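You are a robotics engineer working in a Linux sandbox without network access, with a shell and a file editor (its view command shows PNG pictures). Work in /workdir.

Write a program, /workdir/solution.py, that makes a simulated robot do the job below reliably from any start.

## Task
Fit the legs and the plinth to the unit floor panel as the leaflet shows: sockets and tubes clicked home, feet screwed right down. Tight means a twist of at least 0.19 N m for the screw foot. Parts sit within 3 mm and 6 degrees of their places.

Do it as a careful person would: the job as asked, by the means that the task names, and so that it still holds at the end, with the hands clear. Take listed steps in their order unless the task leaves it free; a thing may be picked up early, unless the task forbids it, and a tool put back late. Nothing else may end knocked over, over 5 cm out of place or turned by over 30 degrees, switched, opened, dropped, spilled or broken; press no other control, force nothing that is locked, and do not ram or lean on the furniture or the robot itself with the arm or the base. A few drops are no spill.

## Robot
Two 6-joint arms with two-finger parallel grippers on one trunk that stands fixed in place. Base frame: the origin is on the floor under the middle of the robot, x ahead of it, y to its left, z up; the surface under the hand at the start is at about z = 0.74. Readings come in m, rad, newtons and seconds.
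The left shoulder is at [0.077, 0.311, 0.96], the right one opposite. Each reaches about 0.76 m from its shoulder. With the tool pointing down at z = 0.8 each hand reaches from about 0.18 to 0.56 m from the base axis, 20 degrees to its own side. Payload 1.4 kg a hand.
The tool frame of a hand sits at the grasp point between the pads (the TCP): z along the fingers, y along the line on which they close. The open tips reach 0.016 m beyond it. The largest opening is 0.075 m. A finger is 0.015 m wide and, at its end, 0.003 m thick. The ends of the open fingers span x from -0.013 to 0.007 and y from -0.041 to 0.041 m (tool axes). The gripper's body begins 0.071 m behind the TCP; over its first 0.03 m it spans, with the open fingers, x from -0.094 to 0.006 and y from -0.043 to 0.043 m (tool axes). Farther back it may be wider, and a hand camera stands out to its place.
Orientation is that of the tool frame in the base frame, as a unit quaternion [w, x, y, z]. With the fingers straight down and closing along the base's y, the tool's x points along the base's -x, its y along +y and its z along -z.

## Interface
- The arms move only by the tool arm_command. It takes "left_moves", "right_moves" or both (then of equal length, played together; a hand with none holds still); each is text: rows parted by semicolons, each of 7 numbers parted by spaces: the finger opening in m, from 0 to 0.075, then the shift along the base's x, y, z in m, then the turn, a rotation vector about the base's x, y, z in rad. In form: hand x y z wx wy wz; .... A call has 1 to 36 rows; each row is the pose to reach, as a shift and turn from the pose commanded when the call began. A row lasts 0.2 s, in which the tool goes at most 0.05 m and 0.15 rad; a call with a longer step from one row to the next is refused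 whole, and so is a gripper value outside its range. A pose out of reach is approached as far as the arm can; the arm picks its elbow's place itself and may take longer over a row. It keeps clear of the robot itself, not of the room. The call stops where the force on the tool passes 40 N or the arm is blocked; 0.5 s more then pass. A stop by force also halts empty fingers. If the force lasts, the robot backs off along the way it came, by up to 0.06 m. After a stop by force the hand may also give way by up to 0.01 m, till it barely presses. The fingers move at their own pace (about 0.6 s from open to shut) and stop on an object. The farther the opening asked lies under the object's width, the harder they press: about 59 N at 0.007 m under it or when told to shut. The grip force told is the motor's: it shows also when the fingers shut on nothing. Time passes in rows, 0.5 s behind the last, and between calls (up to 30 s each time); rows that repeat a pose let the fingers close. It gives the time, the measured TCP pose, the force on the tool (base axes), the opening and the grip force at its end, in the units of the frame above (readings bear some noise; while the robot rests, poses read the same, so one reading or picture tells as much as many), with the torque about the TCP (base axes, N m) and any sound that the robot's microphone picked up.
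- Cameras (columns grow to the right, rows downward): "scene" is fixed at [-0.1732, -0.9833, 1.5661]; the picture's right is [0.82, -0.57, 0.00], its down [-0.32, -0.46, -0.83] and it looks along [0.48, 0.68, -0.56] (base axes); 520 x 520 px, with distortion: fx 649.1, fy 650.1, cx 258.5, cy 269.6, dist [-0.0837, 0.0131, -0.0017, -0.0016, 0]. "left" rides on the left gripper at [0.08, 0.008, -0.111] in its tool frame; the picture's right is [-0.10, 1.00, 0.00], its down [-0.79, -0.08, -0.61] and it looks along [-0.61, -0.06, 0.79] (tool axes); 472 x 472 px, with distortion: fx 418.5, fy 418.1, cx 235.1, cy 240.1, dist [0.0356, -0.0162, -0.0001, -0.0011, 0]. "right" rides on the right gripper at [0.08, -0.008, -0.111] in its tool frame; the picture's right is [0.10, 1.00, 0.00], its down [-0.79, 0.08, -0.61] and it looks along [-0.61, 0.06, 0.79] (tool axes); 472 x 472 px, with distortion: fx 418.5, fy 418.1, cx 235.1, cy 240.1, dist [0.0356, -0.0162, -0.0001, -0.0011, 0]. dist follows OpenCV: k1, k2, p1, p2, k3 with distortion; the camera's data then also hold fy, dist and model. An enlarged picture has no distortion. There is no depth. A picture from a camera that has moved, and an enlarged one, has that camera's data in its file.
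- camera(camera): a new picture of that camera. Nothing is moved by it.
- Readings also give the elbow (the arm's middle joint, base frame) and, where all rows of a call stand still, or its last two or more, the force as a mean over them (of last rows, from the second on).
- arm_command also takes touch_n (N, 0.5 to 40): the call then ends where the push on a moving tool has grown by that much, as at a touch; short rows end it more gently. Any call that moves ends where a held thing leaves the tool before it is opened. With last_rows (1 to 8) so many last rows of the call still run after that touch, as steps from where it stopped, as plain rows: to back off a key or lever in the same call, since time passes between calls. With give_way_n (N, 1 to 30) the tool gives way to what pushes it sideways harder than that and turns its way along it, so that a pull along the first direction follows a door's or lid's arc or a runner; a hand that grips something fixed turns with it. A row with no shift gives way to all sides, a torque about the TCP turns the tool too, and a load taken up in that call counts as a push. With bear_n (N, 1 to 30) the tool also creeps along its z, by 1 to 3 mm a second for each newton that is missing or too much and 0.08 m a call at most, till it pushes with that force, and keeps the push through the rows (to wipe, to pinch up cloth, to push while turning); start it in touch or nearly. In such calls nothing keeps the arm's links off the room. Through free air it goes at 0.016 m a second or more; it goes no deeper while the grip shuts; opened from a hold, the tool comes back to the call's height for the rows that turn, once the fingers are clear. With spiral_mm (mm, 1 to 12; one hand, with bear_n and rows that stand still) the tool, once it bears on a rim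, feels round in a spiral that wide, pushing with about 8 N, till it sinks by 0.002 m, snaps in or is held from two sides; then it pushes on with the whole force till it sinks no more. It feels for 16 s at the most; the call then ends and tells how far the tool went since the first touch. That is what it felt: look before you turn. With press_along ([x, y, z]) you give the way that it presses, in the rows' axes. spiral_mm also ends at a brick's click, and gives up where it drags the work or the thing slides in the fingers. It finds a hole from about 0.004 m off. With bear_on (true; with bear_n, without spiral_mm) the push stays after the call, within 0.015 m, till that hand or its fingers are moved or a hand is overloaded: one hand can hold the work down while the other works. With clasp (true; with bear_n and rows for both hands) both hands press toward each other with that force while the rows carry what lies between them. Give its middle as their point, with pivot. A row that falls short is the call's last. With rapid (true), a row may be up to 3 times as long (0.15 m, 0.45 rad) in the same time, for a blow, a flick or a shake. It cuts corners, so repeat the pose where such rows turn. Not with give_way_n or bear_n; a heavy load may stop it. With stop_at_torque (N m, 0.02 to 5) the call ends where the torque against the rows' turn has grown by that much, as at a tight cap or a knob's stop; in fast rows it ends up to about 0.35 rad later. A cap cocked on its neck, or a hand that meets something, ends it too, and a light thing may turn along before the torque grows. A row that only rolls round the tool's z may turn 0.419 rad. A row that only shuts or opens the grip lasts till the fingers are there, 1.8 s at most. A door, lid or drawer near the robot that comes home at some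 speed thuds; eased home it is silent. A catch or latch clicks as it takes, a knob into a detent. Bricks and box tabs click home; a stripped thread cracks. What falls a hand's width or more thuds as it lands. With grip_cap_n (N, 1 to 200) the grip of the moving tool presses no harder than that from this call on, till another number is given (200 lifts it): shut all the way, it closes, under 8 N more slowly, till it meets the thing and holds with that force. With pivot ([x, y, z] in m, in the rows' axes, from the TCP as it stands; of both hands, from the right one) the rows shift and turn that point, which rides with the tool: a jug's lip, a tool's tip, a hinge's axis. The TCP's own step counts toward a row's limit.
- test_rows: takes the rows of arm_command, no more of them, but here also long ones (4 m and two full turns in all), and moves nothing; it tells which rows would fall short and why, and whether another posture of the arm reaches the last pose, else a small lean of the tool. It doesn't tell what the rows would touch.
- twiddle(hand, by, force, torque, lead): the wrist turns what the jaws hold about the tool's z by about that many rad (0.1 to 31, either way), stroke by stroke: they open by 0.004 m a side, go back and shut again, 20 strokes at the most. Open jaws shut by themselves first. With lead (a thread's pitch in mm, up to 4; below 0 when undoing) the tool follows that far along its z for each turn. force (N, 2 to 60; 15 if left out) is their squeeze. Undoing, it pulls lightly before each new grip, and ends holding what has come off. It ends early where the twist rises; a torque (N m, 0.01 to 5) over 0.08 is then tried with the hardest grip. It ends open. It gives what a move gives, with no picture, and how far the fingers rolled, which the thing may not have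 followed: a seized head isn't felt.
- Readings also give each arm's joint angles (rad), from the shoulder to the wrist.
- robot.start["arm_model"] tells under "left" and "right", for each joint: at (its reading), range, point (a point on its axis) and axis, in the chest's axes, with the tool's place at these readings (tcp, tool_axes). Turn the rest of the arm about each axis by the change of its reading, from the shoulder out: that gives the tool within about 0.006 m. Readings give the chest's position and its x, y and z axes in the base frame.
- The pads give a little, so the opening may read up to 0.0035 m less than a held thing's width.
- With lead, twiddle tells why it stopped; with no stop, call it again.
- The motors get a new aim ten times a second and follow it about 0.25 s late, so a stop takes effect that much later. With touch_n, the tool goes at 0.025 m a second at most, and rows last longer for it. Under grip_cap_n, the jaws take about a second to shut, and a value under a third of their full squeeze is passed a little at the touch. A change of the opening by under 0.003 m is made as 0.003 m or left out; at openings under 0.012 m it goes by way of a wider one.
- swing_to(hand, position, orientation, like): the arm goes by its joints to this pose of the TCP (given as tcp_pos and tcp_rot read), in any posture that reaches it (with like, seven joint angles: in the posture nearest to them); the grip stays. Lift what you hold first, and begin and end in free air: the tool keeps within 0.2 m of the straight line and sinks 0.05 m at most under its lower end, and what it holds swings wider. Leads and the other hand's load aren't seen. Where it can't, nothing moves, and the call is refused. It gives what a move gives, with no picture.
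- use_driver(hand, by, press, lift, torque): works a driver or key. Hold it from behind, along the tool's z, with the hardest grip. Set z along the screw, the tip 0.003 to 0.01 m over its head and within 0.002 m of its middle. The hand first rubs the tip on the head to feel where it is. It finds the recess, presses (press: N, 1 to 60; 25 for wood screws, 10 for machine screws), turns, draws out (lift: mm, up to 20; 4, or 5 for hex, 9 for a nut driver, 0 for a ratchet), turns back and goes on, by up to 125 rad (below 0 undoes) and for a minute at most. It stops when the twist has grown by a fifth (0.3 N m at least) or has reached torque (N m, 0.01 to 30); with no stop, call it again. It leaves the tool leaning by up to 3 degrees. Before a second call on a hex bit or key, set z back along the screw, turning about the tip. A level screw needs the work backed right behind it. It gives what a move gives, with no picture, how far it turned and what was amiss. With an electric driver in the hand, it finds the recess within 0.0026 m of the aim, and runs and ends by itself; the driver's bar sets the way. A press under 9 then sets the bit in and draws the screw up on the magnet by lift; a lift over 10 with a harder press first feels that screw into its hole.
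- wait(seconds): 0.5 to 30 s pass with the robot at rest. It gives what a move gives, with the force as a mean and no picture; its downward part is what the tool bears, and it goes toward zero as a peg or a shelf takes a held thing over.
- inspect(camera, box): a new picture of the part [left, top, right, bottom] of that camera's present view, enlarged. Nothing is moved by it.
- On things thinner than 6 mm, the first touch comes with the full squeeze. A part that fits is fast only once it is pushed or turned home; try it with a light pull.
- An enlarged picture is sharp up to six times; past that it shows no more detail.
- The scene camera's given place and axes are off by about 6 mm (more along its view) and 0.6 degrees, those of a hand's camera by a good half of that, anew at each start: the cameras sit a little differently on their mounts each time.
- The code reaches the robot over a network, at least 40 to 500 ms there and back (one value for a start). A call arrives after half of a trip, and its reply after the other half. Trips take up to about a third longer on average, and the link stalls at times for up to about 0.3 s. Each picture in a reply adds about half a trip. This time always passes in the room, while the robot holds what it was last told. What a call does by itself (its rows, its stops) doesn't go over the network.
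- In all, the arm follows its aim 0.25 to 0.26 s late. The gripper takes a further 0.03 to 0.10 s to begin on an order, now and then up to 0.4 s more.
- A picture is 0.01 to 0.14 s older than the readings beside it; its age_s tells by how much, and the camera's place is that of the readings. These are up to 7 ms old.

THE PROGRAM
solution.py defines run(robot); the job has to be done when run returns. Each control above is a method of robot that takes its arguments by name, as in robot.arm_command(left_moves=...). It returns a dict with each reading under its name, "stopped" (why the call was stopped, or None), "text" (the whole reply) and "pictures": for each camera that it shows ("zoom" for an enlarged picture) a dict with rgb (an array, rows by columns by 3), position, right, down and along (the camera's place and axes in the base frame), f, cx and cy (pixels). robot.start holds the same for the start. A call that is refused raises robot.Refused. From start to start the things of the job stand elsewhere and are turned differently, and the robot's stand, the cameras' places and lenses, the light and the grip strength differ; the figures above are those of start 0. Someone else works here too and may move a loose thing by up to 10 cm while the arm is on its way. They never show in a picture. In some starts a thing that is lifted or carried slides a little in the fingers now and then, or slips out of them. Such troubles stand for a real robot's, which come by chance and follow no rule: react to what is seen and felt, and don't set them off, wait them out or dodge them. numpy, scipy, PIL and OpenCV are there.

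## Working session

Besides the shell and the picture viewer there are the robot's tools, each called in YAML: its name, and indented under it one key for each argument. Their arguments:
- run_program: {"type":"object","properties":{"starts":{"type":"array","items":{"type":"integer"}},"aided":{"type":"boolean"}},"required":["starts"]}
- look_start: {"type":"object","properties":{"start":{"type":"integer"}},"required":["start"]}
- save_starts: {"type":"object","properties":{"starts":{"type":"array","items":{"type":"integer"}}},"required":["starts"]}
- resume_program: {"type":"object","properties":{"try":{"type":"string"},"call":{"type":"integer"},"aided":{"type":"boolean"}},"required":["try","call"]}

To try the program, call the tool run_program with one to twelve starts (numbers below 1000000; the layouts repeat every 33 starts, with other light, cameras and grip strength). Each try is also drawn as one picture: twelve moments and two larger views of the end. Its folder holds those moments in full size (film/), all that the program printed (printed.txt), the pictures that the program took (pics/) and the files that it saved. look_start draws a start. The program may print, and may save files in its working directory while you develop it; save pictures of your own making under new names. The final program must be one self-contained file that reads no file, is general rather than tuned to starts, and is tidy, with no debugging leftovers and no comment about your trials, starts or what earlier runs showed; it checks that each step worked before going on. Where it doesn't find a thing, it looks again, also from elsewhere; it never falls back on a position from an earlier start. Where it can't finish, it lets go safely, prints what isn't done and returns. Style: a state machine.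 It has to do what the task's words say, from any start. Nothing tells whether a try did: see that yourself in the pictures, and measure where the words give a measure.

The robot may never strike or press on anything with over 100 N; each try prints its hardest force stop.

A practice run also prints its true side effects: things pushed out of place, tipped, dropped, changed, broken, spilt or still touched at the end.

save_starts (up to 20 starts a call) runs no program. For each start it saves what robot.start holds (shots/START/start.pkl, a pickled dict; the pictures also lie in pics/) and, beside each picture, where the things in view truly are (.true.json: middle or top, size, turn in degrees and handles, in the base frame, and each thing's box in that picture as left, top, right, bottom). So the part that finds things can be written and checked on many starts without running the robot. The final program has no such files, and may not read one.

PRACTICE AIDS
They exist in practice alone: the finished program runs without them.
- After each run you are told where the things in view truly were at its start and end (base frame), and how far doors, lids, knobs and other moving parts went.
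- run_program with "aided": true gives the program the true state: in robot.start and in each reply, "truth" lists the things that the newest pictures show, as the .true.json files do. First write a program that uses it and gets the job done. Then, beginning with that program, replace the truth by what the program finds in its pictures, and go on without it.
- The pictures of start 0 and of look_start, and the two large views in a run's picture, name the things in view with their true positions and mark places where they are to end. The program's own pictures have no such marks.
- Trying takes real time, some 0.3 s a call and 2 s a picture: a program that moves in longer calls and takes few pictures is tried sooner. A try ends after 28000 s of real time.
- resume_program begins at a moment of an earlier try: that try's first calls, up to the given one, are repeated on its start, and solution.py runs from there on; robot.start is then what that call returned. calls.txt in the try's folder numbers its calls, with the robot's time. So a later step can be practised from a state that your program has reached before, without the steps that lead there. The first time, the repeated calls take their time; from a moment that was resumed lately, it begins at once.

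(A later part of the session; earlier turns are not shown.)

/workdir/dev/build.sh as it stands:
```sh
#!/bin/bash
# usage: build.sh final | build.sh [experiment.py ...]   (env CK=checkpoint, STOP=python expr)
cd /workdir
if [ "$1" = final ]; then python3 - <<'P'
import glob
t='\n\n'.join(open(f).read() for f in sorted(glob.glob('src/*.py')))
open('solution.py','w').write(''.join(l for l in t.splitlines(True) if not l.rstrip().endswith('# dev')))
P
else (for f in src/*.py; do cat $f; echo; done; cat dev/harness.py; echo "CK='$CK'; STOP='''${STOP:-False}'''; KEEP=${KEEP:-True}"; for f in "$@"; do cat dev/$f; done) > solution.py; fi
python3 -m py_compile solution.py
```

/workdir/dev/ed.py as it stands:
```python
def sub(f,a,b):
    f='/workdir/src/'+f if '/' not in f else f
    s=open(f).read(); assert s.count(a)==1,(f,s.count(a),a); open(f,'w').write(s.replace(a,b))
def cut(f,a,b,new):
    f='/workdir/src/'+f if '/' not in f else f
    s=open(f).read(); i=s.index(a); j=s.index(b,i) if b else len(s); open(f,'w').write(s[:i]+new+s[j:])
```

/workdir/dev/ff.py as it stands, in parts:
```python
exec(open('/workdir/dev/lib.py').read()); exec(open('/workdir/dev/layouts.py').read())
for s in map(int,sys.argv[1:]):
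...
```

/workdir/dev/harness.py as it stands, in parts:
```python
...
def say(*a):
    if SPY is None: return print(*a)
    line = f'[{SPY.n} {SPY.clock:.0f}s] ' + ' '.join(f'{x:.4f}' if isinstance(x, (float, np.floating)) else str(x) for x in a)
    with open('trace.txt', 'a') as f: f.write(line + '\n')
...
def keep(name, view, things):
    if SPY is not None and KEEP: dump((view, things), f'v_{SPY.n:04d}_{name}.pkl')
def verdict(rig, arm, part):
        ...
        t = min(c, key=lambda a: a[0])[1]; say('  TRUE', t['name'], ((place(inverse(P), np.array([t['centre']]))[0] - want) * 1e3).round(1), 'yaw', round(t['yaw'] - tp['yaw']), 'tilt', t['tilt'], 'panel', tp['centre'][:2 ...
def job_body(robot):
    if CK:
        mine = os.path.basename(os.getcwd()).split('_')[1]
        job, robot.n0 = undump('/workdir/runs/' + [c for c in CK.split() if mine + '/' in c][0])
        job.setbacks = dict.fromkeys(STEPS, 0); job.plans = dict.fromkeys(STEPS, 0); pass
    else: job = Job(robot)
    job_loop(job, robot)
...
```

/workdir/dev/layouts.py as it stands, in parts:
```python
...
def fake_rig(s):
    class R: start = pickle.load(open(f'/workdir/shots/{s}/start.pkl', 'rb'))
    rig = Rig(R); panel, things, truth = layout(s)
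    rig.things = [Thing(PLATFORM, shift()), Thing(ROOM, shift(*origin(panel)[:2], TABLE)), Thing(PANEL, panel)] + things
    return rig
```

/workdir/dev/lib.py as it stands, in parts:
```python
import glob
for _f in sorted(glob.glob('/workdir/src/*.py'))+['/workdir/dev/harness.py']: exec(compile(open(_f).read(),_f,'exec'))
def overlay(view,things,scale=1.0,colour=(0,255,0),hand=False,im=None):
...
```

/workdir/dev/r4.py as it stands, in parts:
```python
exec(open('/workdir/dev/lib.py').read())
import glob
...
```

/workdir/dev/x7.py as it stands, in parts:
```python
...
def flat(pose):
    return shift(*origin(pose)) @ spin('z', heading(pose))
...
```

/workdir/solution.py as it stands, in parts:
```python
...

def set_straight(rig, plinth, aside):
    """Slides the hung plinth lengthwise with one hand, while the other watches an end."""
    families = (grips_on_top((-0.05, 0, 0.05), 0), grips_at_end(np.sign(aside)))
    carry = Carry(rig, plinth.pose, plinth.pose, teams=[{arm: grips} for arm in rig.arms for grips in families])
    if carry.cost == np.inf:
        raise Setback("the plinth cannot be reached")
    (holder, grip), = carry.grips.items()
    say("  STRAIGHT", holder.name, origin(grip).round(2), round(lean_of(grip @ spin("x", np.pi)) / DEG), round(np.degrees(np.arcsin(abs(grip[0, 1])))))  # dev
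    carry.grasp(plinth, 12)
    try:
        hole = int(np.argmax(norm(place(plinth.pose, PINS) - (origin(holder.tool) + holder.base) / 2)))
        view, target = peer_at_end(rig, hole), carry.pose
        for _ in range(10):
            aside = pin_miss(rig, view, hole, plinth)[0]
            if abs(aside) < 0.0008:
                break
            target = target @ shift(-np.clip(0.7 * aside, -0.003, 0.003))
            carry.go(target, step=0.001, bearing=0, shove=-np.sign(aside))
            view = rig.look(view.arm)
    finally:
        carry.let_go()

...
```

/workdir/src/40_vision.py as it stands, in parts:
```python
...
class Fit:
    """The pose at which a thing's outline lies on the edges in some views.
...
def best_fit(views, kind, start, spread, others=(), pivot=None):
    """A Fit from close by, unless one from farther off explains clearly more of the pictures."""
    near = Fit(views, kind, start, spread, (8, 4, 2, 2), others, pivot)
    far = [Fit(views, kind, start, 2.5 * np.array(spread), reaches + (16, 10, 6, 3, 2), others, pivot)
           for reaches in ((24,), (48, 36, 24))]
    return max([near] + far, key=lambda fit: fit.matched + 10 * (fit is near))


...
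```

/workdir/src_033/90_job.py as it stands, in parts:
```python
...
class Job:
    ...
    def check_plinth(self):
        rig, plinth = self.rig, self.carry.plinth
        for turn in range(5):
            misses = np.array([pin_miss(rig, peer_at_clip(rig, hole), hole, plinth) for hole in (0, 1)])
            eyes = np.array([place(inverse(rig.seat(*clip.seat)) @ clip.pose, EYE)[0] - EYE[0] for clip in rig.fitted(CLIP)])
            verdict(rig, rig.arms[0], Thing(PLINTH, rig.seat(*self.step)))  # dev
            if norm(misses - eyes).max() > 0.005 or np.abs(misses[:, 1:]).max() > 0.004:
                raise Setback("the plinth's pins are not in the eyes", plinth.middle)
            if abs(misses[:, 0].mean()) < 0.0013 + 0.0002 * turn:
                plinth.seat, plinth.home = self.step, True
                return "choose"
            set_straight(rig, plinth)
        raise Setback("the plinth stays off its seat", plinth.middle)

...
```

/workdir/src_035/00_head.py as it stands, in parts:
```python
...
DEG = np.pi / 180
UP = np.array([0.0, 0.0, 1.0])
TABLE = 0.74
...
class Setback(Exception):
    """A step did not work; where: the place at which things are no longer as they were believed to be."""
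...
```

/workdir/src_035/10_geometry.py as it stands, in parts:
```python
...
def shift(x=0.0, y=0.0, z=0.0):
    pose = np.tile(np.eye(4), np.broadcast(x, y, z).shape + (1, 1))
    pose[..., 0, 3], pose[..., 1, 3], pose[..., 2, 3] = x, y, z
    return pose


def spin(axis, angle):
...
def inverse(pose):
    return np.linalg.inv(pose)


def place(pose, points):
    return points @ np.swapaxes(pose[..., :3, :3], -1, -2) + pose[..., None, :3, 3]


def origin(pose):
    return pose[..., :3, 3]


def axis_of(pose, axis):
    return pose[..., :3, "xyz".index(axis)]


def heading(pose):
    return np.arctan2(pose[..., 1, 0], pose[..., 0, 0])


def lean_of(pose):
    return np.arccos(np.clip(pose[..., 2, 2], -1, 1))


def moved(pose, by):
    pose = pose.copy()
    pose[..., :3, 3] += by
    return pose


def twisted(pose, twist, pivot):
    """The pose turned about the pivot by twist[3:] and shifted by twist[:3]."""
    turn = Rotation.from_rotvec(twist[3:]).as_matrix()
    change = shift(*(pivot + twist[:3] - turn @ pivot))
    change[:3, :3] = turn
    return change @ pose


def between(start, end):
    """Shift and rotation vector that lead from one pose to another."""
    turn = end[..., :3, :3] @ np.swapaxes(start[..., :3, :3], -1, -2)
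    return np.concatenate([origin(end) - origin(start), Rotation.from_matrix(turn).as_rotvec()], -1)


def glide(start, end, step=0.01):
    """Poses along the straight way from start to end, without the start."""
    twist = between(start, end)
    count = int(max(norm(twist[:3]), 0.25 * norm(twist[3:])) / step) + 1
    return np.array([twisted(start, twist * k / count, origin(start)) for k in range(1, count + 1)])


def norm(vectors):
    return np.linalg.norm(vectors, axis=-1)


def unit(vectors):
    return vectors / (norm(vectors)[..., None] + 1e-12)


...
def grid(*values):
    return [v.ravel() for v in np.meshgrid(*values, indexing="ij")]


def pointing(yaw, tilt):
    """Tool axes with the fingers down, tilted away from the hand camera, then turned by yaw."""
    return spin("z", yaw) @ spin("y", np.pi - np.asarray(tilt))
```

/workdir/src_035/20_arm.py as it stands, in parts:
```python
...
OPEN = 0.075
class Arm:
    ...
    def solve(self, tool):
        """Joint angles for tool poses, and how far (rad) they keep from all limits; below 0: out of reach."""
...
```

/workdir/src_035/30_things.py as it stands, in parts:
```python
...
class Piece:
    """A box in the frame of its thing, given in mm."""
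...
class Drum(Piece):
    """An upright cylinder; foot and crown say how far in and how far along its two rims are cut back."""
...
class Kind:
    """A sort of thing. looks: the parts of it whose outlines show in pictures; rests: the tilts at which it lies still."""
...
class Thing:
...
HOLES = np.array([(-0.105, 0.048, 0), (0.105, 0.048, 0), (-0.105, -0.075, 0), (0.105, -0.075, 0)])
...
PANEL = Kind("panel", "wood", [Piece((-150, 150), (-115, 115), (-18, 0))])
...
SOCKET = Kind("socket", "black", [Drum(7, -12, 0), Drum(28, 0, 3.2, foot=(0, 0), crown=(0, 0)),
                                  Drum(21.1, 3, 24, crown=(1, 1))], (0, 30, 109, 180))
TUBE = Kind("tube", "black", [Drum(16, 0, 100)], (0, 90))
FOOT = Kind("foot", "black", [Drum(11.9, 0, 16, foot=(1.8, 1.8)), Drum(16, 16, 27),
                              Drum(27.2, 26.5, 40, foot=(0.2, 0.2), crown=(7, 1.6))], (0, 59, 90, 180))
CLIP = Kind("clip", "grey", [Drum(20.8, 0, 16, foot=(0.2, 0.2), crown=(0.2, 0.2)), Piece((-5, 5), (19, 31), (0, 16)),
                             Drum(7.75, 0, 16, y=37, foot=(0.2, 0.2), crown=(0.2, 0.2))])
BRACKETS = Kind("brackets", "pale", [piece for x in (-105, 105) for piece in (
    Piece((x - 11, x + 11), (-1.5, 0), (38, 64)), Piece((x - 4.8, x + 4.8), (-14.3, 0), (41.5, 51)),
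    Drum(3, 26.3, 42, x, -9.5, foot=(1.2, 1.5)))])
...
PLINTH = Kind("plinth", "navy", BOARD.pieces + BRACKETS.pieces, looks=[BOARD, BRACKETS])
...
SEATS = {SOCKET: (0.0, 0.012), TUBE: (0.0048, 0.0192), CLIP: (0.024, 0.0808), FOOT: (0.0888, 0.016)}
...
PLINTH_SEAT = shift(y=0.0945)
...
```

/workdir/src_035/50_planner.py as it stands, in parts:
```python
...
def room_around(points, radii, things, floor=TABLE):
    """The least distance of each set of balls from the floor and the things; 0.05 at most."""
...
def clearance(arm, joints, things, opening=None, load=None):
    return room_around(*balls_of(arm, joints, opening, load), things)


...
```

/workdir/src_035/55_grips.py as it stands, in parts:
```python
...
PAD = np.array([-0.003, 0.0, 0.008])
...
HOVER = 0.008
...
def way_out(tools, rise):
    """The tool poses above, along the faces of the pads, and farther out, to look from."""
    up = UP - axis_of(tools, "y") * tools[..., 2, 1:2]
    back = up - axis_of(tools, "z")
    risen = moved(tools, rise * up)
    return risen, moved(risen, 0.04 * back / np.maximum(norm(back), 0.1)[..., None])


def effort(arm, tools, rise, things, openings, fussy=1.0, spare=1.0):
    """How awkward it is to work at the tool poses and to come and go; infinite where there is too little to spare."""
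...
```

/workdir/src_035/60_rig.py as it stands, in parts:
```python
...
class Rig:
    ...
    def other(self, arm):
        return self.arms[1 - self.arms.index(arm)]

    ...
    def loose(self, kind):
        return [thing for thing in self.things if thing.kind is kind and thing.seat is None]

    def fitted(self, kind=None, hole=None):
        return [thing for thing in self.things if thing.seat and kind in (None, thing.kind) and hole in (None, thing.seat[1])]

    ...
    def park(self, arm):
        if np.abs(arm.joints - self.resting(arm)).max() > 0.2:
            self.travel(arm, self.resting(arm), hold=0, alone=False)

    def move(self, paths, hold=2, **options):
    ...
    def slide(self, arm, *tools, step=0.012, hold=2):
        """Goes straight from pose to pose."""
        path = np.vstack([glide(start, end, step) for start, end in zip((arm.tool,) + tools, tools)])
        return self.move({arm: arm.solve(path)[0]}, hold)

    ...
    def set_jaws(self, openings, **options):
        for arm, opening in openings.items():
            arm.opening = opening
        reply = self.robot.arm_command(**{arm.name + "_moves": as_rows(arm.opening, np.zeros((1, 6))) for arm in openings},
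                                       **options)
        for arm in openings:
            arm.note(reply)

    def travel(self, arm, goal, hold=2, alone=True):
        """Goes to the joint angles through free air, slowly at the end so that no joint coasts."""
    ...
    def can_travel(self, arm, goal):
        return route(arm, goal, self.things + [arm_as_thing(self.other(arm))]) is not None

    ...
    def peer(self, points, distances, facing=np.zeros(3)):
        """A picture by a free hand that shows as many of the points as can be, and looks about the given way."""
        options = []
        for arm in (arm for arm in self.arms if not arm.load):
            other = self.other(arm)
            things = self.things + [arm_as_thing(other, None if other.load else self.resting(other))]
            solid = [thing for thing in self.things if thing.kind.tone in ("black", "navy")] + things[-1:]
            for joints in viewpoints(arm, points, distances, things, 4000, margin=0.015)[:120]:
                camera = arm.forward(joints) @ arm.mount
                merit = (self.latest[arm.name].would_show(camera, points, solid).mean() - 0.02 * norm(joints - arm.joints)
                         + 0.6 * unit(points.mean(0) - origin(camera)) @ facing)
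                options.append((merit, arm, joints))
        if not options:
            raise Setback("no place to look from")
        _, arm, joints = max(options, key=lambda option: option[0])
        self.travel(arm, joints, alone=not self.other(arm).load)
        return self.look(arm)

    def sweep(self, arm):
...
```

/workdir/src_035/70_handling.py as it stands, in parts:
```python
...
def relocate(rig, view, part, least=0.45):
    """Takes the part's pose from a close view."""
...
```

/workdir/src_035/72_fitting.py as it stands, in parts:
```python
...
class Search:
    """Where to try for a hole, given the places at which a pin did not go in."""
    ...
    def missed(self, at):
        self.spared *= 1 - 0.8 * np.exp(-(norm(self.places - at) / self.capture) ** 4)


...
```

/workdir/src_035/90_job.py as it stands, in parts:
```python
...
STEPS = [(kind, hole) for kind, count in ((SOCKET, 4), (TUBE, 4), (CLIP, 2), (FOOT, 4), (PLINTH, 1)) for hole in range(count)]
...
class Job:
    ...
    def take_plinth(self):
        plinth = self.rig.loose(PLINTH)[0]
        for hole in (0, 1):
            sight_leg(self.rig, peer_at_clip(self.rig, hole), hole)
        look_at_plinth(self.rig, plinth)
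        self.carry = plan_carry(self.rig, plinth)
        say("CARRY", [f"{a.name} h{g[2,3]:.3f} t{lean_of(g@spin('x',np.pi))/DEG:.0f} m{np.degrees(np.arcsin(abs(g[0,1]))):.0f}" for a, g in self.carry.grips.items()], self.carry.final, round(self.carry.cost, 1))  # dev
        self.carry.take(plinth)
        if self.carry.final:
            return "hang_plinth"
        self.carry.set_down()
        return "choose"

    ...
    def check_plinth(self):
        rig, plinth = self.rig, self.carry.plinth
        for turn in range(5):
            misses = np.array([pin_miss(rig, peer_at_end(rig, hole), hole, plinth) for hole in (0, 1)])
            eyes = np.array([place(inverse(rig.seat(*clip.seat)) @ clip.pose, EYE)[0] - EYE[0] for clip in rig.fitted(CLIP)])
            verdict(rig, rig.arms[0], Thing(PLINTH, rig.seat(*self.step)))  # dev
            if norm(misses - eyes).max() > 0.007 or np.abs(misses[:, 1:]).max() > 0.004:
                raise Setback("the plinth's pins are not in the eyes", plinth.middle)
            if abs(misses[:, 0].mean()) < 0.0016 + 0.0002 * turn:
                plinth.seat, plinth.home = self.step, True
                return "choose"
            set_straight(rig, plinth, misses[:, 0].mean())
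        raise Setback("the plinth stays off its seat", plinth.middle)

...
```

```bash
cd /workdir; cat > src/80_plinth.py <<'E'
# ---------------------------------------------------------------- hanging the plinth

PINS = np.array([(-0.105, -0.0095, 0.0263), (0.105, -0.0095, 0.0263)])
PIN_DEPTH = 0.0137
PLINTH_WEIGHT = 3.5
PINCH = 12
PLINTH_SKIN = np.column_stack(grid(np.linspace(-0.15, 0.15, 31), (0, 0.016), (0.003, 0.03, 0.06, 0.12)))
EYE = np.array([(0, 0.037, 0.016)])
LEG = Kind("leg", "black", SOCKET.pieces[1:] + [Drum(16, 40, 116), Drum(27.2, 115.3, 128.8, foot=(0.2, 0.2), crown=(7, 1.6))])


def sight_plinth(rig, view, start, pivot):
    """The Fit of the plinth from among starts around a pose."""
    shifts = np.column_stack(grid((0, -0.01, 0.01), (0, -0.004, 0.004, -0.008, 0.008), (0, -0.005, 0.005)))
    others = [leg for leg in rig.fitted() if norm(leg.middle - origin(view.pose)) < norm(pivot - origin(view.pose)) + 0.2]
    fits = [Fit([view], PLINTH, start @ shift(*by), [0.004] * 3 + [0.015] * 3, (8, 5, 3, 2), others, pivot) for by in shifts]
    fit = max(fits, key=lambda fit: fit.matched - (norm(between(start, fit.pose)[:3]) / 0.004) ** 2)
    say("  board", view.arm.name, (between(start, fit.pose) * 1e3).round(0), fit.matched, round(fit.share, 2))  # dev
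    keep("board" + view.arm.name[0], view, [Thing(PLINTH, fit.pose)])  # dev
    return fit


def sight_leg(rig, views, hole):
    """The Fit of the leg at that hole."""
    base, clip = rig.seat(SOCKET, hole), rig.fitted(CLIP, hole)[0]
    others = [part for part in rig.fitted() if part.seat[1] != hole and part.seat[1] > 1] + [clip]
    leg = best_fit(views, LEG, base, [0.003, 0.003, 0.002, 0.008, 0.008, 0], others, place(clip.pose, EYE)[0])
    say("  leg", hole, (between(base, leg.pose) * 1e3).round(1), leg.matched, round(leg.share, 2))  # dev
    keep(f"leg{hole}", views[0], [Thing(LEG, leg.pose)])  # dev
    return leg


def peer_at_clip(rig, hole):
    """A close picture of the clip at that hole."""
    around = np.column_stack(grid((-0.012, 0.012), (0.03, 0.042), (0.005, 0.02, 0.035)))
    return rig.peer(place(rig.seat(CLIP, hole), np.vstack([around, [(0, 0, 0.115), (0, -0.035, -0.02)]])), (0.2, 0.3))


def sight_clip(rig, hole):
    """Takes the turn of the clip at that hole from a close look."""
    view, clip = peer_at_clip(rig, hole), rig.fitted(CLIP, hole)[0]
    views = [view, rig.look(view.arm, clip.middle, 0.11)]
    leg = sight_leg(rig, views, hole)
    if leg.share < 0.35:
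        raise Setback("the legs are not where they were")
    ring = leg.pose @ inverse(rig.seat(SOCKET, hole)) @ clip.pose
    fits = [Fit(views[1:], CLIP, ring @ spin("z", turn * DEG), [0.0005] * 3 + [0, 0, 0.05], (10, 6, 3, 2),
                rig.fitted(TUBE) + rig.fitted(FOOT), origin(ring)) for turn in (0, -6, 6, -12, 12, -20, 20, -30, 30)]
    turned = max(fits, key=lambda fit: fit.matched + 4 * (fit is fits[0]))
    if turned.share > 0.25:
        clip.pose = clip.pose @ spin("z", heading(inverse(ring) @ turned.pose))
    say("  clip", hole, round(heading(inverse(rig.seat(CLIP, hole)) @ clip.pose) / DEG, 1), round(turned.share, 2), [fit.matched for fit in fits])  # dev
    keep(f"clip{hole}", views[1], [Thing(CLIP, turned.pose)])  # dev
    verdict(rig, view.arm, clip)  # dev


def look_at_plinth(rig, plinth):
    """Takes the plinth's pose from a wide view."""
    points = place(plinth.pose, np.column_stack(grid(np.linspace(-0.16, 0.16, 7), (-0.02,), (0.01, 0.06, 0.13))))
    relocate(rig, rig.peer(points, (0.3, 0.42), axis_of(plinth.pose, "y")), plinth)


def peer_at_end(rig, hole):
    """A close picture of the leg at that hole, with the plinth's face and end behind it."""
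    points = np.array([(0.15, -0.003, z) for z in (0.01, 0.05, 0.09, 0.12)] + [(0.13, -0.003, 0.003), (0.12, -0.003, 0.12),
                      (0.105, -0.0465, 0.135), (0.105, -0.08, 0.005), (0.135, -0.0465, 0.005)]) * (2 * hole - 1, 1, 1)
    return rig.peer(place(rig.seat(PLINTH, 0), points), (0.22, 0.34), axis_of(rig.panel.pose, "y"))


def pin_miss(rig, view, hole, plinth):
    """How far the pin at that hole is off its place, along the panel's axes, if the plinth stands on the panel."""
    leg = sight_leg(rig, [view], hole)
    seat = leg.pose @ shift(*-HOLES[hole]) @ PLINTH_SEAT
    start = seat @ shift(*place(inverse(rig.seat(PLINTH, 0)), origin(plinth.pose)[None])[0] * (1, 1, 0))
    board = best_fit([view], PLINTH, start, [0.002, 0.002, 0, 0.006, 0.006, 0.006], rig.fitted(), place(start, PINS)[hole])
    miss = (place(inverse(seat) @ board.pose, PINS) - PINS)[hole]
    say("  pin", hole, view.arm.name, (miss * 1e3).round(1), (between(seat, board.pose)[3:] / DEG).round(1), board.matched, round(board.share, 2))  # dev
    keep(f"pin{hole}", view, [Thing(PLINTH, board.pose)])  # dev
    verdict(rig, view.arm, Thing(PLINTH, rig.seat(PLINTH, 0)))  # dev
    if min(leg.share, board.share) < 0.35:
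        raise Setback("the plinth is not at its seat", plinth.middle)
    plinth.pose = rig.seat(PLINTH, 0) @ shift(*miss)
    return miss


def grips_at_end(side):
    """Grips on one end of the plinth, by styles and skews, with their widths and drawbacks. Askew, a hand reaches farther."""
    heights, tilts = (column[:, None] for column in grid([0.07, 0.08, 0.09, 0.105, 0.118], np.arange(40, 90, 4) * DEG))
    skews = np.arange(0, 56, 5) * DEG + 0 * tilts
    overlap = 0.021 - 0.007 * skews
    bite = (overlap + 0.016 * np.sin(skews)) / np.cos(skews)
    poses = (shift(side * (0.15 - bite / 2), 0.008, heights) @ spin("z", np.pi / 2 + side * (np.pi / 2 - skews))
             @ shift(overlap / 2) @ pointing(0, tilts) @ shift(0.011, 0, -0.0165))
    return poses, 0.016 * np.cos(skews) + bite * np.sin(skews), 2.5 * skews ** 2 + 30 * np.maximum(heights - 0.105, 0)


def grips_on_top(places=(0,), drawback=2):
    places, turns, tilts = (column[:, None] for column in grid(places, [0, np.pi], np.arange(-20, 61, 5) * DEG))
    poses = shift(places, 0.008, 0.104) @ pointing(turns, tilts) @ shift(*-PAD)
    return poses, np.full(tilts.shape, 0.016), drawback + tilts ** 2 / 2


def blindness(arm, grips):
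    """The share of the nearest pin and leg that lies outside the picture of a hand with these grips."""
    points = np.array([(0.105, -0.0095, z) for z in (0.015, 0.03, 0.05)] + [(0.105, y, 0.05) for y in (-0.03, -0.05, -0.07)])
    seen = place(inverse(grips @ arm.mount), points * (-arm.side, 1, 1))
    return np.mean(np.any(np.abs(seen[..., :2]) > 0.54 * seen[..., 2:], -1), -1)


def easiest_hold(arm, family, start, way, end, things):
    """The cost of the easiest grip of a family, that grip at each pose of the way, and its width at the start.

    Where one skew does not suit both the start and the end, the hand swivels on the plinth as it goes.
    """
    poses, spans, drawbacks = family
    taking, leaving = (drawbacks + effort(arm, pose @ poses, 0.0, things + [Thing(PLINTH, pose)], spans + 0.014, 0, 0.6)
                       for pose in (start, end))
    swivels = np.abs(np.subtract.outer(*[np.arange(poses.shape[1])] * 2))
    costs = taking[:, :, None] + (leaving + 2 * blindness(arm, poses) * swivels.any())[:, None] + 0.3 * swivels + (swivels > 0)
    for best in np.argsort(costs, None)[:min(np.isfinite(costs).sum(), 200)]:
        style, first, last = np.unravel_index(best, costs.shape)
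        grips = blend(poses[style, first], poses[style, last], np.linspace(0, 1, len(way)))
        joints, room = arm.solve(way @ grips)
        if room.min() > 0.02 and clearance(arm, joints, things, spans[style, first]).min() > 0.002:
            return costs.flat[best], grips, spans[style, first]
    return np.inf, None, None


def plinth_room(poses, things):
    """How far the plinth keeps from the things at each pose."""
    return room_around(place(poses, np.vstack([PLINTH_SKIN, BRACKETS.corners[::4]])), 0, things)


def plinth_way(start, end, things):
    """Poses that lead from over one pose of the plinth to over another, as low as the things allow."""
    for height in (TABLE + 0.055, TABLE + 0.17):
        first, last = (moved(pose, (height - pose[2, 3]) * UP) for pose in (start, end))
        way = np.concatenate([first[None], glide(first, last, 0.02)])
        if plinth_room(way, [thing for thing in things if thing.kind is FOOT]).min() > 0.003:
            break
    return way


class Carry:
    """The easiest way for one of the teams of hands to bring the plinth from one pose to another, and the doing of it.

    grips: each hand's pose on the plinth. trim: by how much the hands are told to go beyond, so that they get there.
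    """

    def __init__(self, rig, start, end, final=False, teams=None):
        self.rig, self.goal, self.final, self.trim = rig, end, final, np.zeros(6)
        things = [thing for thing in rig.things if thing.kind is not PLINTH]
        self.way = end[None] if teams else plinth_way(start, end @ shift(y=0.012 * final), things)
        right, left = rig.arms
        options = [{arm: easiest_hold(arm, family, start, self.way, end, things) for arm, family in team.items()} for team in
                   teams or ({right: grips_at_end(1), left: grips_at_end(-1)}, {right: grips_on_top()}, {left: grips_on_top()})]
        costs = [sum(hold[0] for hold in option.values()) for option in options]
        self.cost, self.holds = min(costs), options[np.argmin(costs)]
        self.plinth, self.grips = None, {}

    @property
    def pose(self):
        """Where the hands have the plinth."""
        marks = 0.03 * np.vstack([np.eye(3), -np.eye(3)])
        own, now = (place(np.array(tools), marks).reshape(-1, 3)
                    for tools in (list(self.grips.values()), [arm.tool for arm in self.grips]))
        pose = shift(*now.mean(0))
        pose[:3, :3] = Rotation.align_vectors(now - now.mean(0), own - own.mean(0))[0].as_matrix()
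        return pose @ shift(*-own.mean(0))

    def know(self, pose):
        self.plinth.pose = pose
        self.grips = {arm: inverse(pose) @ arm.tool for arm in self.holds}

    def go(self, *poses, step=0.012, bearing=PLINTH_WEIGHT, shove=0.0, grips=None):
        """Takes the plinth straight from pose to pose, bearing so much of its weight, shoving it lengthwise and
        swivelling to other grips. Two hands that sit askew press toward each other, so that it is not squeezed out."""
        path = np.vstack([glide(start, end, step) for start, end in zip((self.pose,) + poses, poses)])
        path = np.array([twisted(pose, self.trim, origin(pose)) for pose in path])
        before, self.grips = self.grips, grips or self.grips
        clasp = PINCH * max(max(abs(grip[0, 1]) for grip in self.grips.values()) - 0.35, 0) * (len(self.grips) > 1)
        for arm, grip in self.grips.items():
            lengthwise = (shove - clasp * np.sign(grip[0, 3])) * axis_of(path[-1], "x")
            arm.push = np.r_[bearing / len(self.grips) * UP + lengthwise, 0, 0, 0]
        shares = np.linspace(0, 1, len(path) + 1)[1:]
        self.rig.move({arm: arm.solve(path @ blend(before[arm], grip, shares))[0] for arm, grip in self.grips.items()})
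        self.plinth.pose = self.pose

    def settle(self, pose, within=0.0012):
        """Takes the plinth to the pose and nudges it until it is there."""
        self.go(pose, step=0.006)
        for _ in range(3):
            say("  settle", (between(pose, self.pose) * 1e3).round(1), [round(arm.width, 4) for arm in self.grips])  # dev
            if norm(place(pose, PINS) - place(self.pose, PINS)).max() < within:
                break
            self.trim = np.clip(self.trim + 0.7 * between(self.pose, pose), *np.outer((-1, 1), [0.03] * 3 + [0.1] * 3))
            self.go(pose)

    def grasp(self, plinth, squeeze):
        rig, self.plinth, tools = self.rig, plinth, {}
        for arm in rig.arms:
            rig.park(arm)
        for arm, (_, grips, width) in self.holds.items():
            arm.opening, tool = width + 0.022, plinth.pose @ grips[0]
            rig.travel(arm, arm.solve(way_out(tool, 0)[1])[0], alone=False)
            view = rig.look(arm)
            fit = sight_plinth(rig, view, plinth.pose, origin(tool))
            if fit.share < 0.4:
                raise Setback("the plinth is not where it was", plinth.middle)
            tools[arm] = moved(tool, origin(fit.pose @ grips[0]) - origin(tool))
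        for arm, tool in tools.items():
            rig.slide(arm, way_out(tool, 0)[1], tool, step=0.008)
            arm.push = np.zeros(6)
            rig.settle(arm, tool, 0.002)
        rig.set_jaws(dict.fromkeys(tools, 0.0), grip_cap_n=squeeze)
        say("  shut", [(round(arm.width, 4), round(float(self.holds[arm][2]), 4), (between(tools[arm], arm.tool) * 1e3).round(0)) for arm in tools])  # dev
        self.know(plinth.pose)
        if any(not max(0.012, self.holds[arm][2] - 0.012) < arm.width < self.holds[arm][2] + 0.01 for arm in tools):
            self.let_go()
            raise Setback("the plinth was missed", plinth.middle)
        for arm in tools:
            arm.load, arm.held_width = Thing(PLINTH, inverse(self.grips[arm])), 0.016

    def take(self, plinth):
        start = plinth.pose
        self.grasp(plinth, PINCH if len(self.holds) > 1 else 200)
        self.go(start)
        self.go(moved(start, 0.015 * UP), self.way[0], step=0.006)
        for k, pose in enumerate(self.way[1:]):
            self.go(pose, step=0.008, grips={arm: grips[k + 1] @ inverse(grips[k]) @ self.grips[arm]
                                             for arm, (_, grips, _) in self.holds.items()})
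            say("  carried", [round(arm.width, 4) for arm in self.grips], (between(pose, self.pose) * 1e3).round(0))  # dev
            if len(self.holds) > 1: verdict(self.rig, self.rig.arms[0], Thing(PLINTH, self.pose))  # dev

    def let_go(self):
        for arm in self.grips:
            arm.load, arm.push = None, np.zeros(6)
        self.rig.move({arm: arm.joints for arm in self.grips})
        self.rig.set_jaws({arm: min(max(arm.width, 0.016) + 0.016, OPEN) for arm in self.grips}, grip_cap_n=200)
        for arm in self.grips:
            arm.push = None
            self.rig.slide(arm, way_out(arm.tool, 0)[1], step=0.008)

    def look(self):
        """Takes from a picture of each pin how the hands have the plinth. Returns the holes, views and Fits that showed it."""
        rig, start, seen = self.rig, self.pose, []
        for hole in (0, 1):
            view = rig.look(rig.arms[1 - hole]) if len(self.grips) > 1 else peer_at_clip(rig, hole)
            board = sight_plinth(rig, view, start, place(start, PINS)[hole])
            seen += [(hole, view, board)] * (board.share > 0.4)
        if not seen:
            raise Setback("the plinth has shifted in the fingers", self.plinth.middle)
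        self.know(blend(seen[0][2].pose, seen[-1][2].pose, [0.5])[0])
        return seen

    def lower(self, rest):
        self.settle(moved(rest, (self.pose[2, 3] - rest[2, 3]) * UP), 0.003)
        self.settle(moved(rest, 0.008 * UP), 0.002)
        self.go(moved(rest, -0.003 * UP), step=0.004, bearing=0)
        self.plinth.pose = moved(rest, (origin(self.pose) - origin(rest)) * (1, 1, 0))
        self.let_go()

    def set_down(self):
        if len(self.grips) > 1:
            self.look()
        self.lower(self.goal)

    def sight(self):
        """Looks at both pins and legs. Returns the mouths of the eyes, as the hands' readings have them."""
        rig, seen = self.rig, self.look()
        eyes = np.array([place(rig.fitted(CLIP, hole)[0].pose, EYE)[0] for hole in (0, 1)])
        slopes = self.goal[:3, :3] @ np.eye(5)[[(0, 1, 2), (0, 3, 4)],]
        normal, pull = np.eye(5) / 0.005 ** 2, np.zeros(5)
        for hole, view, board in seen:
            leg, ray = sight_leg(rig, [view], hole), unit(eyes[hole] - origin(view.pose))
            if leg.share > 0.35:
                miss = (place(leg.pose @ inverse(rig.seat(SOCKET, hole)), eyes) - eyes
                        - place(board.pose, PINS) + place(self.pose, PINS))[hole]
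                weight = slopes[hole].T @ inverse(board.doubt + leg.doubt + np.eye(3) * 0.0004 ** 2 + np.outer(ray, ray) * 0.002 ** 2)
                normal, pull = normal + weight @ slopes[hole], pull + weight @ miss
        say("  eyes", (np.linalg.solve(normal, pull) * 1e3).round(1), (np.sqrt(np.diag(inverse(normal))) * 1e3).round(1), "pins off", (((place(self.pose, PINS) - eyes - slopes @ np.linalg.solve(normal, pull)) @ self.goal[:3, :3]) * 1e3).round(1).tolist())  # dev
        verdict(rig, seen[0][1].arm, Thing(PLINTH, rig.seat(PLINTH, 0)))  # dev
        return eyes + slopes @ np.linalg.solve(normal, pull)

    def over(self, points, offsets):
        """The upright pose that has the pins at the points, each off by so much along the panel's axes."""
        first, second = points + np.array(offsets) @ self.goal[:3, :3].T
        along = unit(second - first)
        return (shift(*(first + second) / 2) @ spin("z", np.arctan2(along[1], along[0])) @ spin("y", -np.arcsin(along[2]))
                @ shift(*-PINS.mean(0)))

    def hang(self):
        """Dabs each pin on its eye until it sinks in, then stands the plinth on the panel."""
        self.settle(moved(self.goal @ shift(y=0.012), (PIN_DEPTH + HOVER + 0.005) * UP), 0.003)
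        eyes, offsets = self.sight(), np.zeros((2, 3))
        sunk, searches = np.zeros(2, bool), [Search(0.0018, 0.002) for _ in PINS]
        for attempt in range(16):
            lead, apart = int(sunk[0]), (eyes[1] - eyes[0]) @ self.goal[:3, 0] - norm(PINS[1] - PINS[0])
            offsets[lead, :2] = searches[lead].best()
            offsets[1 - lead, 0] = offsets[lead, 0] + apart * (2 * lead - 1)
            offsets[:, 2] = np.where(sunk, -0.008, 0.007)
            if attempt % 4 == 0 and not sunk.any():
                self.settle(self.over(eyes, offsets + (0, 0.003, 0)), 0.003)
                eyes = self.sight()
            self.settle(self.over(eyes, offsets))
            offsets[:, 2] = -0.011
            self.go(self.over(eyes, offsets), step=0.004, bearing=PLINTH_WEIGHT / 2)
            misses = (place(self.pose, PINS) - eyes) @ self.goal[:3, :3]
            sunk = misses[:, 2] < -0.0055
            say("  peck", lead, (searches[lead].best() * 1e3).round(1), (misses * 1e3).round(1).tolist(), sunk)  # dev
            offsets[:, :2] = misses[:, :2]
            if sunk.all():
                offsets[:, 2] = -PIN_DEPTH - 0.003
                self.go(self.over(eyes, offsets), step=0.004, bearing=0)
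                self.plinth.pose = self.goal
                return self.let_go()
            if not sunk[lead]:
                searches[lead].missed(misses[lead, :2])
            offsets[:, 2] = np.where(sunk, -0.008, 0.007)
            self.go(self.over(eyes, offsets), step=0.005)
        self.go(self.over(eyes, [(0, 0, HOVER)] * 2), step=0.005)
        raise Setback("the plinth's pins did not go in")


def plan_carry(rig, plinth):
    """The first Carry toward the plinth's seat: straight there, or to a rest between the legs for a new grip."""
    seat = rig.seat(PLINTH, 0)
    direct = Carry(rig, plinth.pose, seat, True)
    ways = [(direct.cost, direct)]
    x, y, turns = grid((-0.03, 0.03), (-0.05, 0, 0.05), np.arange(-120, -59, 15) * DEG)
    rests = rig.panel.pose @ shift(x, y) @ spin("z", turns)
    for rest in rests[plinth_room(moved(rests, 0.005 * UP), rig.fitted()) > 0.007] if direct.cost == np.inf else ():
        first = Carry(rig, plinth.pose, rest)
        if first.cost < np.inf:
            ways.append((first.cost + Carry(rig, rest, seat, True).cost, first))
    cost, carry = min(ways, key=lambda way: way[0])
    if cost == np.inf:
        raise Setback("the plinth cannot be brought to its seat")
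    return carry


def set_straight(rig, plinth, aside):
    """Slides the hung plinth lengthwise with one hand, while the other watches an end."""
    families = (grips_on_top((-0.05, 0, 0.05), 0), grips_at_end(1), grips_at_end(-1))
    carry = Carry(rig, plinth.pose, plinth.pose, teams=[{arm: grips} for arm in rig.arms for grips in families])
    if carry.cost == np.inf:
        raise Setback("the plinth cannot be reached")
    holder, = carry.holds
    say("  STRAIGHT", describe(carry))  # dev
    carry.grasp(plinth, PINCH)
    try:
        hole = int(np.argmax(norm(place(plinth.pose, PINS) - (origin(holder.tool) + holder.base) / 2)))
        view, target = peer_at_end(rig, hole), carry.pose
        for _ in range(10):
            aside = pin_miss(rig, view, hole, plinth)[0]
            if abs(aside) < 0.0008:
                break
            target = target @ shift(-np.clip(0.7 * aside, -0.003, 0.003))
            carry.go(target, step=0.001, bearing=0, shove=-np.sign(aside))
            view = rig.look(view.arm)
    finally:
        carry.let_go()
E
python3 - <<'E'
exec(open('dev/ed.py').read())
sub('10_geometry.py','''def glide(start, end, step=0.01):
    """Poses along the straight way from start to end, without the start."""
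    twist = between(start, end)
    count = int(max(norm(twist[:3]), 0.25 * norm(twist[3:])) / step) + 1
    return np.array([twisted(start, twist * k / count, origin(start)) for k in range(1, count + 1)])
''','''def blend(start, end, shares):
    """Poses at these shares of the straight way from start to end."""
    twist = between(start, end)
    return np.array([twisted(start, twist * share, origin(start)) for share in shares])


def glide(start, end, step=0.01):
    """Poses in steps along that way, without the start."""
    twist = between(start, end)
    count = int(max(norm(twist[:3]), 0.25 * norm(twist[3:])) / step) + 1
    return blend(start, end, np.arange(1, count + 1) / count)
''')
sub('60_rig.py','''        if not options:
            raise Setback("no place to look from")
        _, arm, joints = max(options, key=lambda option: option[0])
        self.travel(arm, joints, alone=not self.other(arm).load)
        return self.look(arm)
''','''        for _, arm, joints in sorted(options, key=lambda option: -option[0])[:20]:
            if not self.other(arm).load:
                self.park(self.other(arm))
            if self.can_travel(arm, joints):
                self.travel(arm, joints, alone=False)
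                return self.look(arm)
        raise Setback("no place to look from")
''')
sub('90_job.py','''            sight_leg(self.rig, peer_at_clip(self.rig, hole), hole)
''','''            sight_clip(self.rig, hole)
''')
cut('90_job.py','''        say("CARRY"''','''        self.carry.take(plinth)''','''        say("CARRY", describe(self.carry))  # dev
''')
sub('90_job.py','''            verdict(rig, rig.arms[0], Thing(PLINTH, rig.seat(*self.step)))  # dev
''','')
sub('90_job.py','set_straight(rig, plinth, misses[:, 0].mean())','set_straight(rig, plinth)')
sub('80_plinth.py','def set_straight(rig, plinth, aside):','def set_straight(rig, plinth):')
sub('dev/harness.py','def job_body(robot):','''def describe(c):
    sk = lambda g: f"{np.degrees(np.arcsin(abs(g[0,1]))):.0f}"
    return ' | '.join(f"{a.name} x{g[0][0,3]:.2f} h{g[0][2,3]:.3f} t{lean_of(g[0]@spin('x',np.pi))/DEG:.0f} m{sk(g[0])}>{sk(g[-1])} blind{blindness(a,g[-1]):.1f}" for a, (_, g, _) in c.holds.items()) + f' cost {c.cost:.1f} z{c.way[0,2,3]:.2f} {"final" if c.final else "rest"}'
def job_body(robot):''')
E
cat > dev/q.py <<'E'
exec(open('/workdir/dev/lib.py').read()); exec(open('/workdir/dev/layouts.py').read())
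for s in (map(int,sys.argv[1:]) if sys.argv[1:] else range(33)):
    rig=fake_rig(s); rig.panel=[t for t in rig.things if t.kind is PANEL][0]
    pl=rig.loose(PLINTH)[0]; t0=time.time()
    rig.things=[t for t in rig.things if t.kind not in SEATS]+[Thing(k,rig.seat(k,h)) for k,h in STEPS[:-1]]
    for t,st in zip(rig.things[-14:],STEPS): t.seat=st
    if s==15: rig.things.append(Thing(Kind("holder","wood",[Piece((-46,46),(-75,75),(-22,10))]),shift(0.686,-0.1,0.762)))
    dx=float(os.environ.get('DX',0))
    for t in rig.things[1:]: t.pose=moved(t.pose,(dx,0,0))
    try:
        c=plan_carry(rig,pl); o=describe(c)
        if not c.final: pl.pose=c.goal; o+=f' REST {origin(inverse(rig.panel.pose)@c.goal).round(2)} => '+describe(plan_carry(rig,pl))
    except Setback: o='FAIL'
    print(s,o.replace('right','R').replace('left','L').replace('final',''),f'{time.time()-t0:.0f}s')
E
DX=0.015 python3 dev/q.py | sed 's/ x-*0.1[45]//g; s/z0.80//; s/z0.79//'
```

```text
0 R h0.083 t76 m35>35 blind0.3 | L h0.085 t72 m20>20 blind0.2 cost 7.1   1s
1 R h0.086 t68 m40>25 blind0.2 | L h0.075 t72 m10>10 blind0.0 cost 6.5   1s
2 R h0.083 t76 m30>30 blind0.3 | L h0.075 t72 m30>30 blind0.2 cost 6.0   1s
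3 R h0.097 t80 m45>25 blind0.5 | L h0.090 t56 m5>5 blind0.0 cost 7.8   1s
4 R h0.075 t72 m20>20 blind0.2 | L h0.075 t72 m20>20 blind0.2 cost 4.2   1s
5 R h0.069 t60 m25>25 blind0.2 | L h0.069 t60 m10>10 blind0.0 cost 3.6   1s
6 R h0.069 t60 m15>15 blind0.0 | L h0.075 t72 m30>30 blind0.2 cost 4.2   1s
7 R h0.069 t60 m15>15 blind0.0 | L h0.085 t72 m20>20 blind0.2 cost 3.6   1s
8 R h0.075 t72 m25>25 blind0.2 | L h0.085 t72 m20>20 blind0.2 cost 4.5   1s
9 R h0.069 t60 m15>15 blind0.0 | L h0.075 t72 m30>30 blind0.2 cost 4.3   1s
10 R h0.090 t56 m10>10 blind0.0 | L h0.109 t84 m35>35 blind0.7 cost 6.7   1s
11 R h0.066 t68 m30>30 blind0.2 | L h0.085 t72 m20>20 blind0.2 cost 4.8   1s
12 R h0.086 t68 m35>35 blind0.2 | L h0.100 t72 m30>30 blind0.3 cost 6.0 z0.91 rest REST [-0.03  0.05  0.  ] => L x-0.01 h0.109 t30 m0>0 blind1.0 cost 5.0 z0.91  46s
13 R h0.076 t68 m35>35 blind0.2 | L h0.077 t64 m10>10 blind0.0 cost 6.0   1s
14 R h0.075 t72 m10>10 blind0.0 | L h0.083 t76 m30>30 blind0.3 cost 4.9   1s
15 R x0.13 h0.097 t80 m55>25 blind0.5 | L h0.098 t76 m50>30 blind0.5 cost 16.4   1s
16 R h0.090 t56 m10>10 blind0.0 | L h0.083 t76 m35>35 blind0.3 cost 5.9   1s
17 R h0.069 t60 m25>25 blind0.2 | L h0.075 t72 m10>10 blind0.0 cost 3.7   1s
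18 R h0.067 t64 m30>30 blind0.2 | L h0.090 t56 m5>5 blind0.0 cost 4.0   1s
19 R h0.086 t68 m45>25 blind0.2 | L h0.085 t72 m25>25 blind0.2 cost 8.2   1s
20 R h0.069 t60 m10>10 blind0.0 | L h0.069 t60 m25>25 blind0.2 cost 3.5   1s
21 R h0.097 t80 m30>30 blind0.7 | L h0.069 t60 m10>10 blind0.0 cost 5.6   1s
22 R h0.075 t72 m30>30 blind0.2 | L h0.069 t60 m15>15 blind0.0 cost 4.4   1s
23 R h0.066 t68 m30>30 blind0.2 | L h0.066 t68 m15>15 blind0.0 cost 4.5   1s
24 R h0.076 t68 m20>20 blind0.2 | L h0.085 t72 m25>25 blind0.2 cost 4.5   1s
25 R h0.075 t72 m45>30 blind0.2 | L h0.069 t60 m5>5 blind0.0 cost 6.8   1s
26 R h0.090 t56 m5>5 blind0.0 | L h0.075 t72 m45>30 blind0.2 cost 6.8   1s
27 R h0.075 t72 m25>25 blind0.2 | L h0.086 t68 m30>30 blind0.2 cost 4.8 z0.91 rest REST [-0.03  0.05  0.  ] => L x-0.01 h0.110 t20 m0>0 blind1.0 cost 4.8 z0.91  42s
28 R h0.090 t56 m10>10 blind0.0 | L h0.075 t72 m30>30 blind0.2 cost 4.0   1s
29 R h0.086 t68 m20>20 blind0.2 | L h0.083 t76 m30>30 blind0.3 cost 5.3   1s
30 R h0.069 t60 m25>25 blind0.2 | L h0.090 t56 m5>5 blind0.0 cost 3.4   1s
31 R x0.13 h0.100 t72 m55>30 blind0.5 | L h0.083 t76 m30>30 blind0.3 cost 11.2   0s
32 R h0.066 t68 m15>15 blind0.0 | L h0.083 t76 m40>30 blind0.3 cost 7.2   1s
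```

```bash
cd /workdir; cat > dev/pl.sh <<'E'
#!/bin/bash
CK='035_start8/ck_0813_choose.pkl 035_start19/ck_1039_choose.pkl 035_start15/ck_0825_choose.pkl 035_start31/ck_1065_choose.pkl 035_start3/ck_0999_choose.pkl 035_start12/ck_0888_choose.pkl 035_start26/ck_0767_choose.pkl' STOP="${STOP:-sum(job.setbacks.values()) > 1}" /workdir/dev/build.sh "$@"
E
chmod +x dev/pl.sh; dev/pl.sh
```

```text
(no output)
```

resume_program:
  try: "035_start31"
  call: 1065
  aided: true

```text
start 31: the program ran to its end; ended at 2544 s after 40 calls; force stops 0; side effects: leg plinth is still touched; picture: runs/036_start31/film.png
truly, at the start (base frame, m): unit floor panel middle [0.549, -0.106, 0.749], turned -90.0 degrees; plinth clip middle [0.389, 0.01, 0.748], turned 164.0 degrees; plinth clip middle [0.408, -0.586, 0.748], turned -81.0 degrees; short navy plinth middle [0.738, -0.044, 0.805], turned -84.0 degrees; leg socket middle [0.555, 0.328, 0.758], turned 135.0 degrees; leg tube middle [0.376, 0.139, 0.756], turned 84.0 degrees; screw foot middle [0.422, 0.331, 0.76], turned 54.0 degrees; leg socket middle [0.524, -0.313, 0.768], turned -97.0 degrees; leg tube middle [0.379, -0.302, 0.756], turned -14.0 degrees; screw foot middle [0.75, -0.411, 0.76], turned -62.0 degrees; leg tube middle [0.395, 0.199, 0.79], turned -76.0 degrees; screw foot middle [0.698, 0.209, 0.76], turned -162.0 degrees; leg socket middle [0.513, -0.4, 0.768], turned -97.0 degrees; leg tube middle [0.389, -0.436, 0.756], turned -82.0 degrees; screw foot middle [0.372, -0.198, 0.76], turned 154.0 degrees; leg parts holder middle [0.562, -0.362, 0.751], turned -97.0 degrees
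truly, at the end (base frame, m): unit floor panel middle [0.547, -0.106, 0.749], turned -92.0 degrees; plinth clip middle [0.603, -0.213, 0.79], turned -94.0 degrees; plinth clip middle [0.609, -0.005, 0.79], turned -98.0 degrees; short navy plinth middle [0.651, -0.103, 0.842], turned -91.0 degrees; leg socket middle [0.476, 0.002, 0.764], turned 97.0 degrees; leg tube middle [0.59, -0.213, 0.813], turned -161.0 degrees; screw foot middle [0.59, -0.213, 0.867], turned -3.0 degrees; leg tube middle [0.476, 0.002, 0.813], turned 161.0 degrees; leg socket middle [0.468, -0.208, 0.764], turned -33.0 degrees; leg tube middle [0.597, -0.003, 0.813], turned -99.0 degrees; screw foot middle [0.468, -0.208, 0.867], turned -163.0 degrees; leg socket middle [0.59, -0.213, 0.764], turned -80.0 degrees; leg tube middle [0.468, -0.208, 0.813], turned -177.0 degrees; screw foot middle [0.597, -0.003, 0.867], turned 161.0 degrees; leg parts holder middle [0.584, 0.145, 0.751], turned -92.0 degrees; leg parts holder middle [0.562, -0.362, 0.751], turned -97.0 degrees
                 ~~~~~~~~~~~~~~~~~~~~~~~~~^^
  File "solution.py", line 2365, in hang_plinth
    self.carry.hang()
    ~~~~~~~~~~~~~~~^^
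  File "solution.py", line 2154, in hang
    eyes, offsets = self.sight(), np.zeros((2, 3))
                    ~~~~~~~~~~^^
  File "solution.py", line 2129, in sight
    rig, seen = self.rig, self.look()
                          ~~~~~~~~~^^
  File "solution.py", line 2109, in look
    seen += [(hole, view, board)] * (board.share > 0.4)
            ~~~~~~~~~~~~~~~~~~~~~~^~~~~~~~~~~~~~~~~~~~~
TypeError: can't multiply sequence by non-int of type 'numpy.bool'
```

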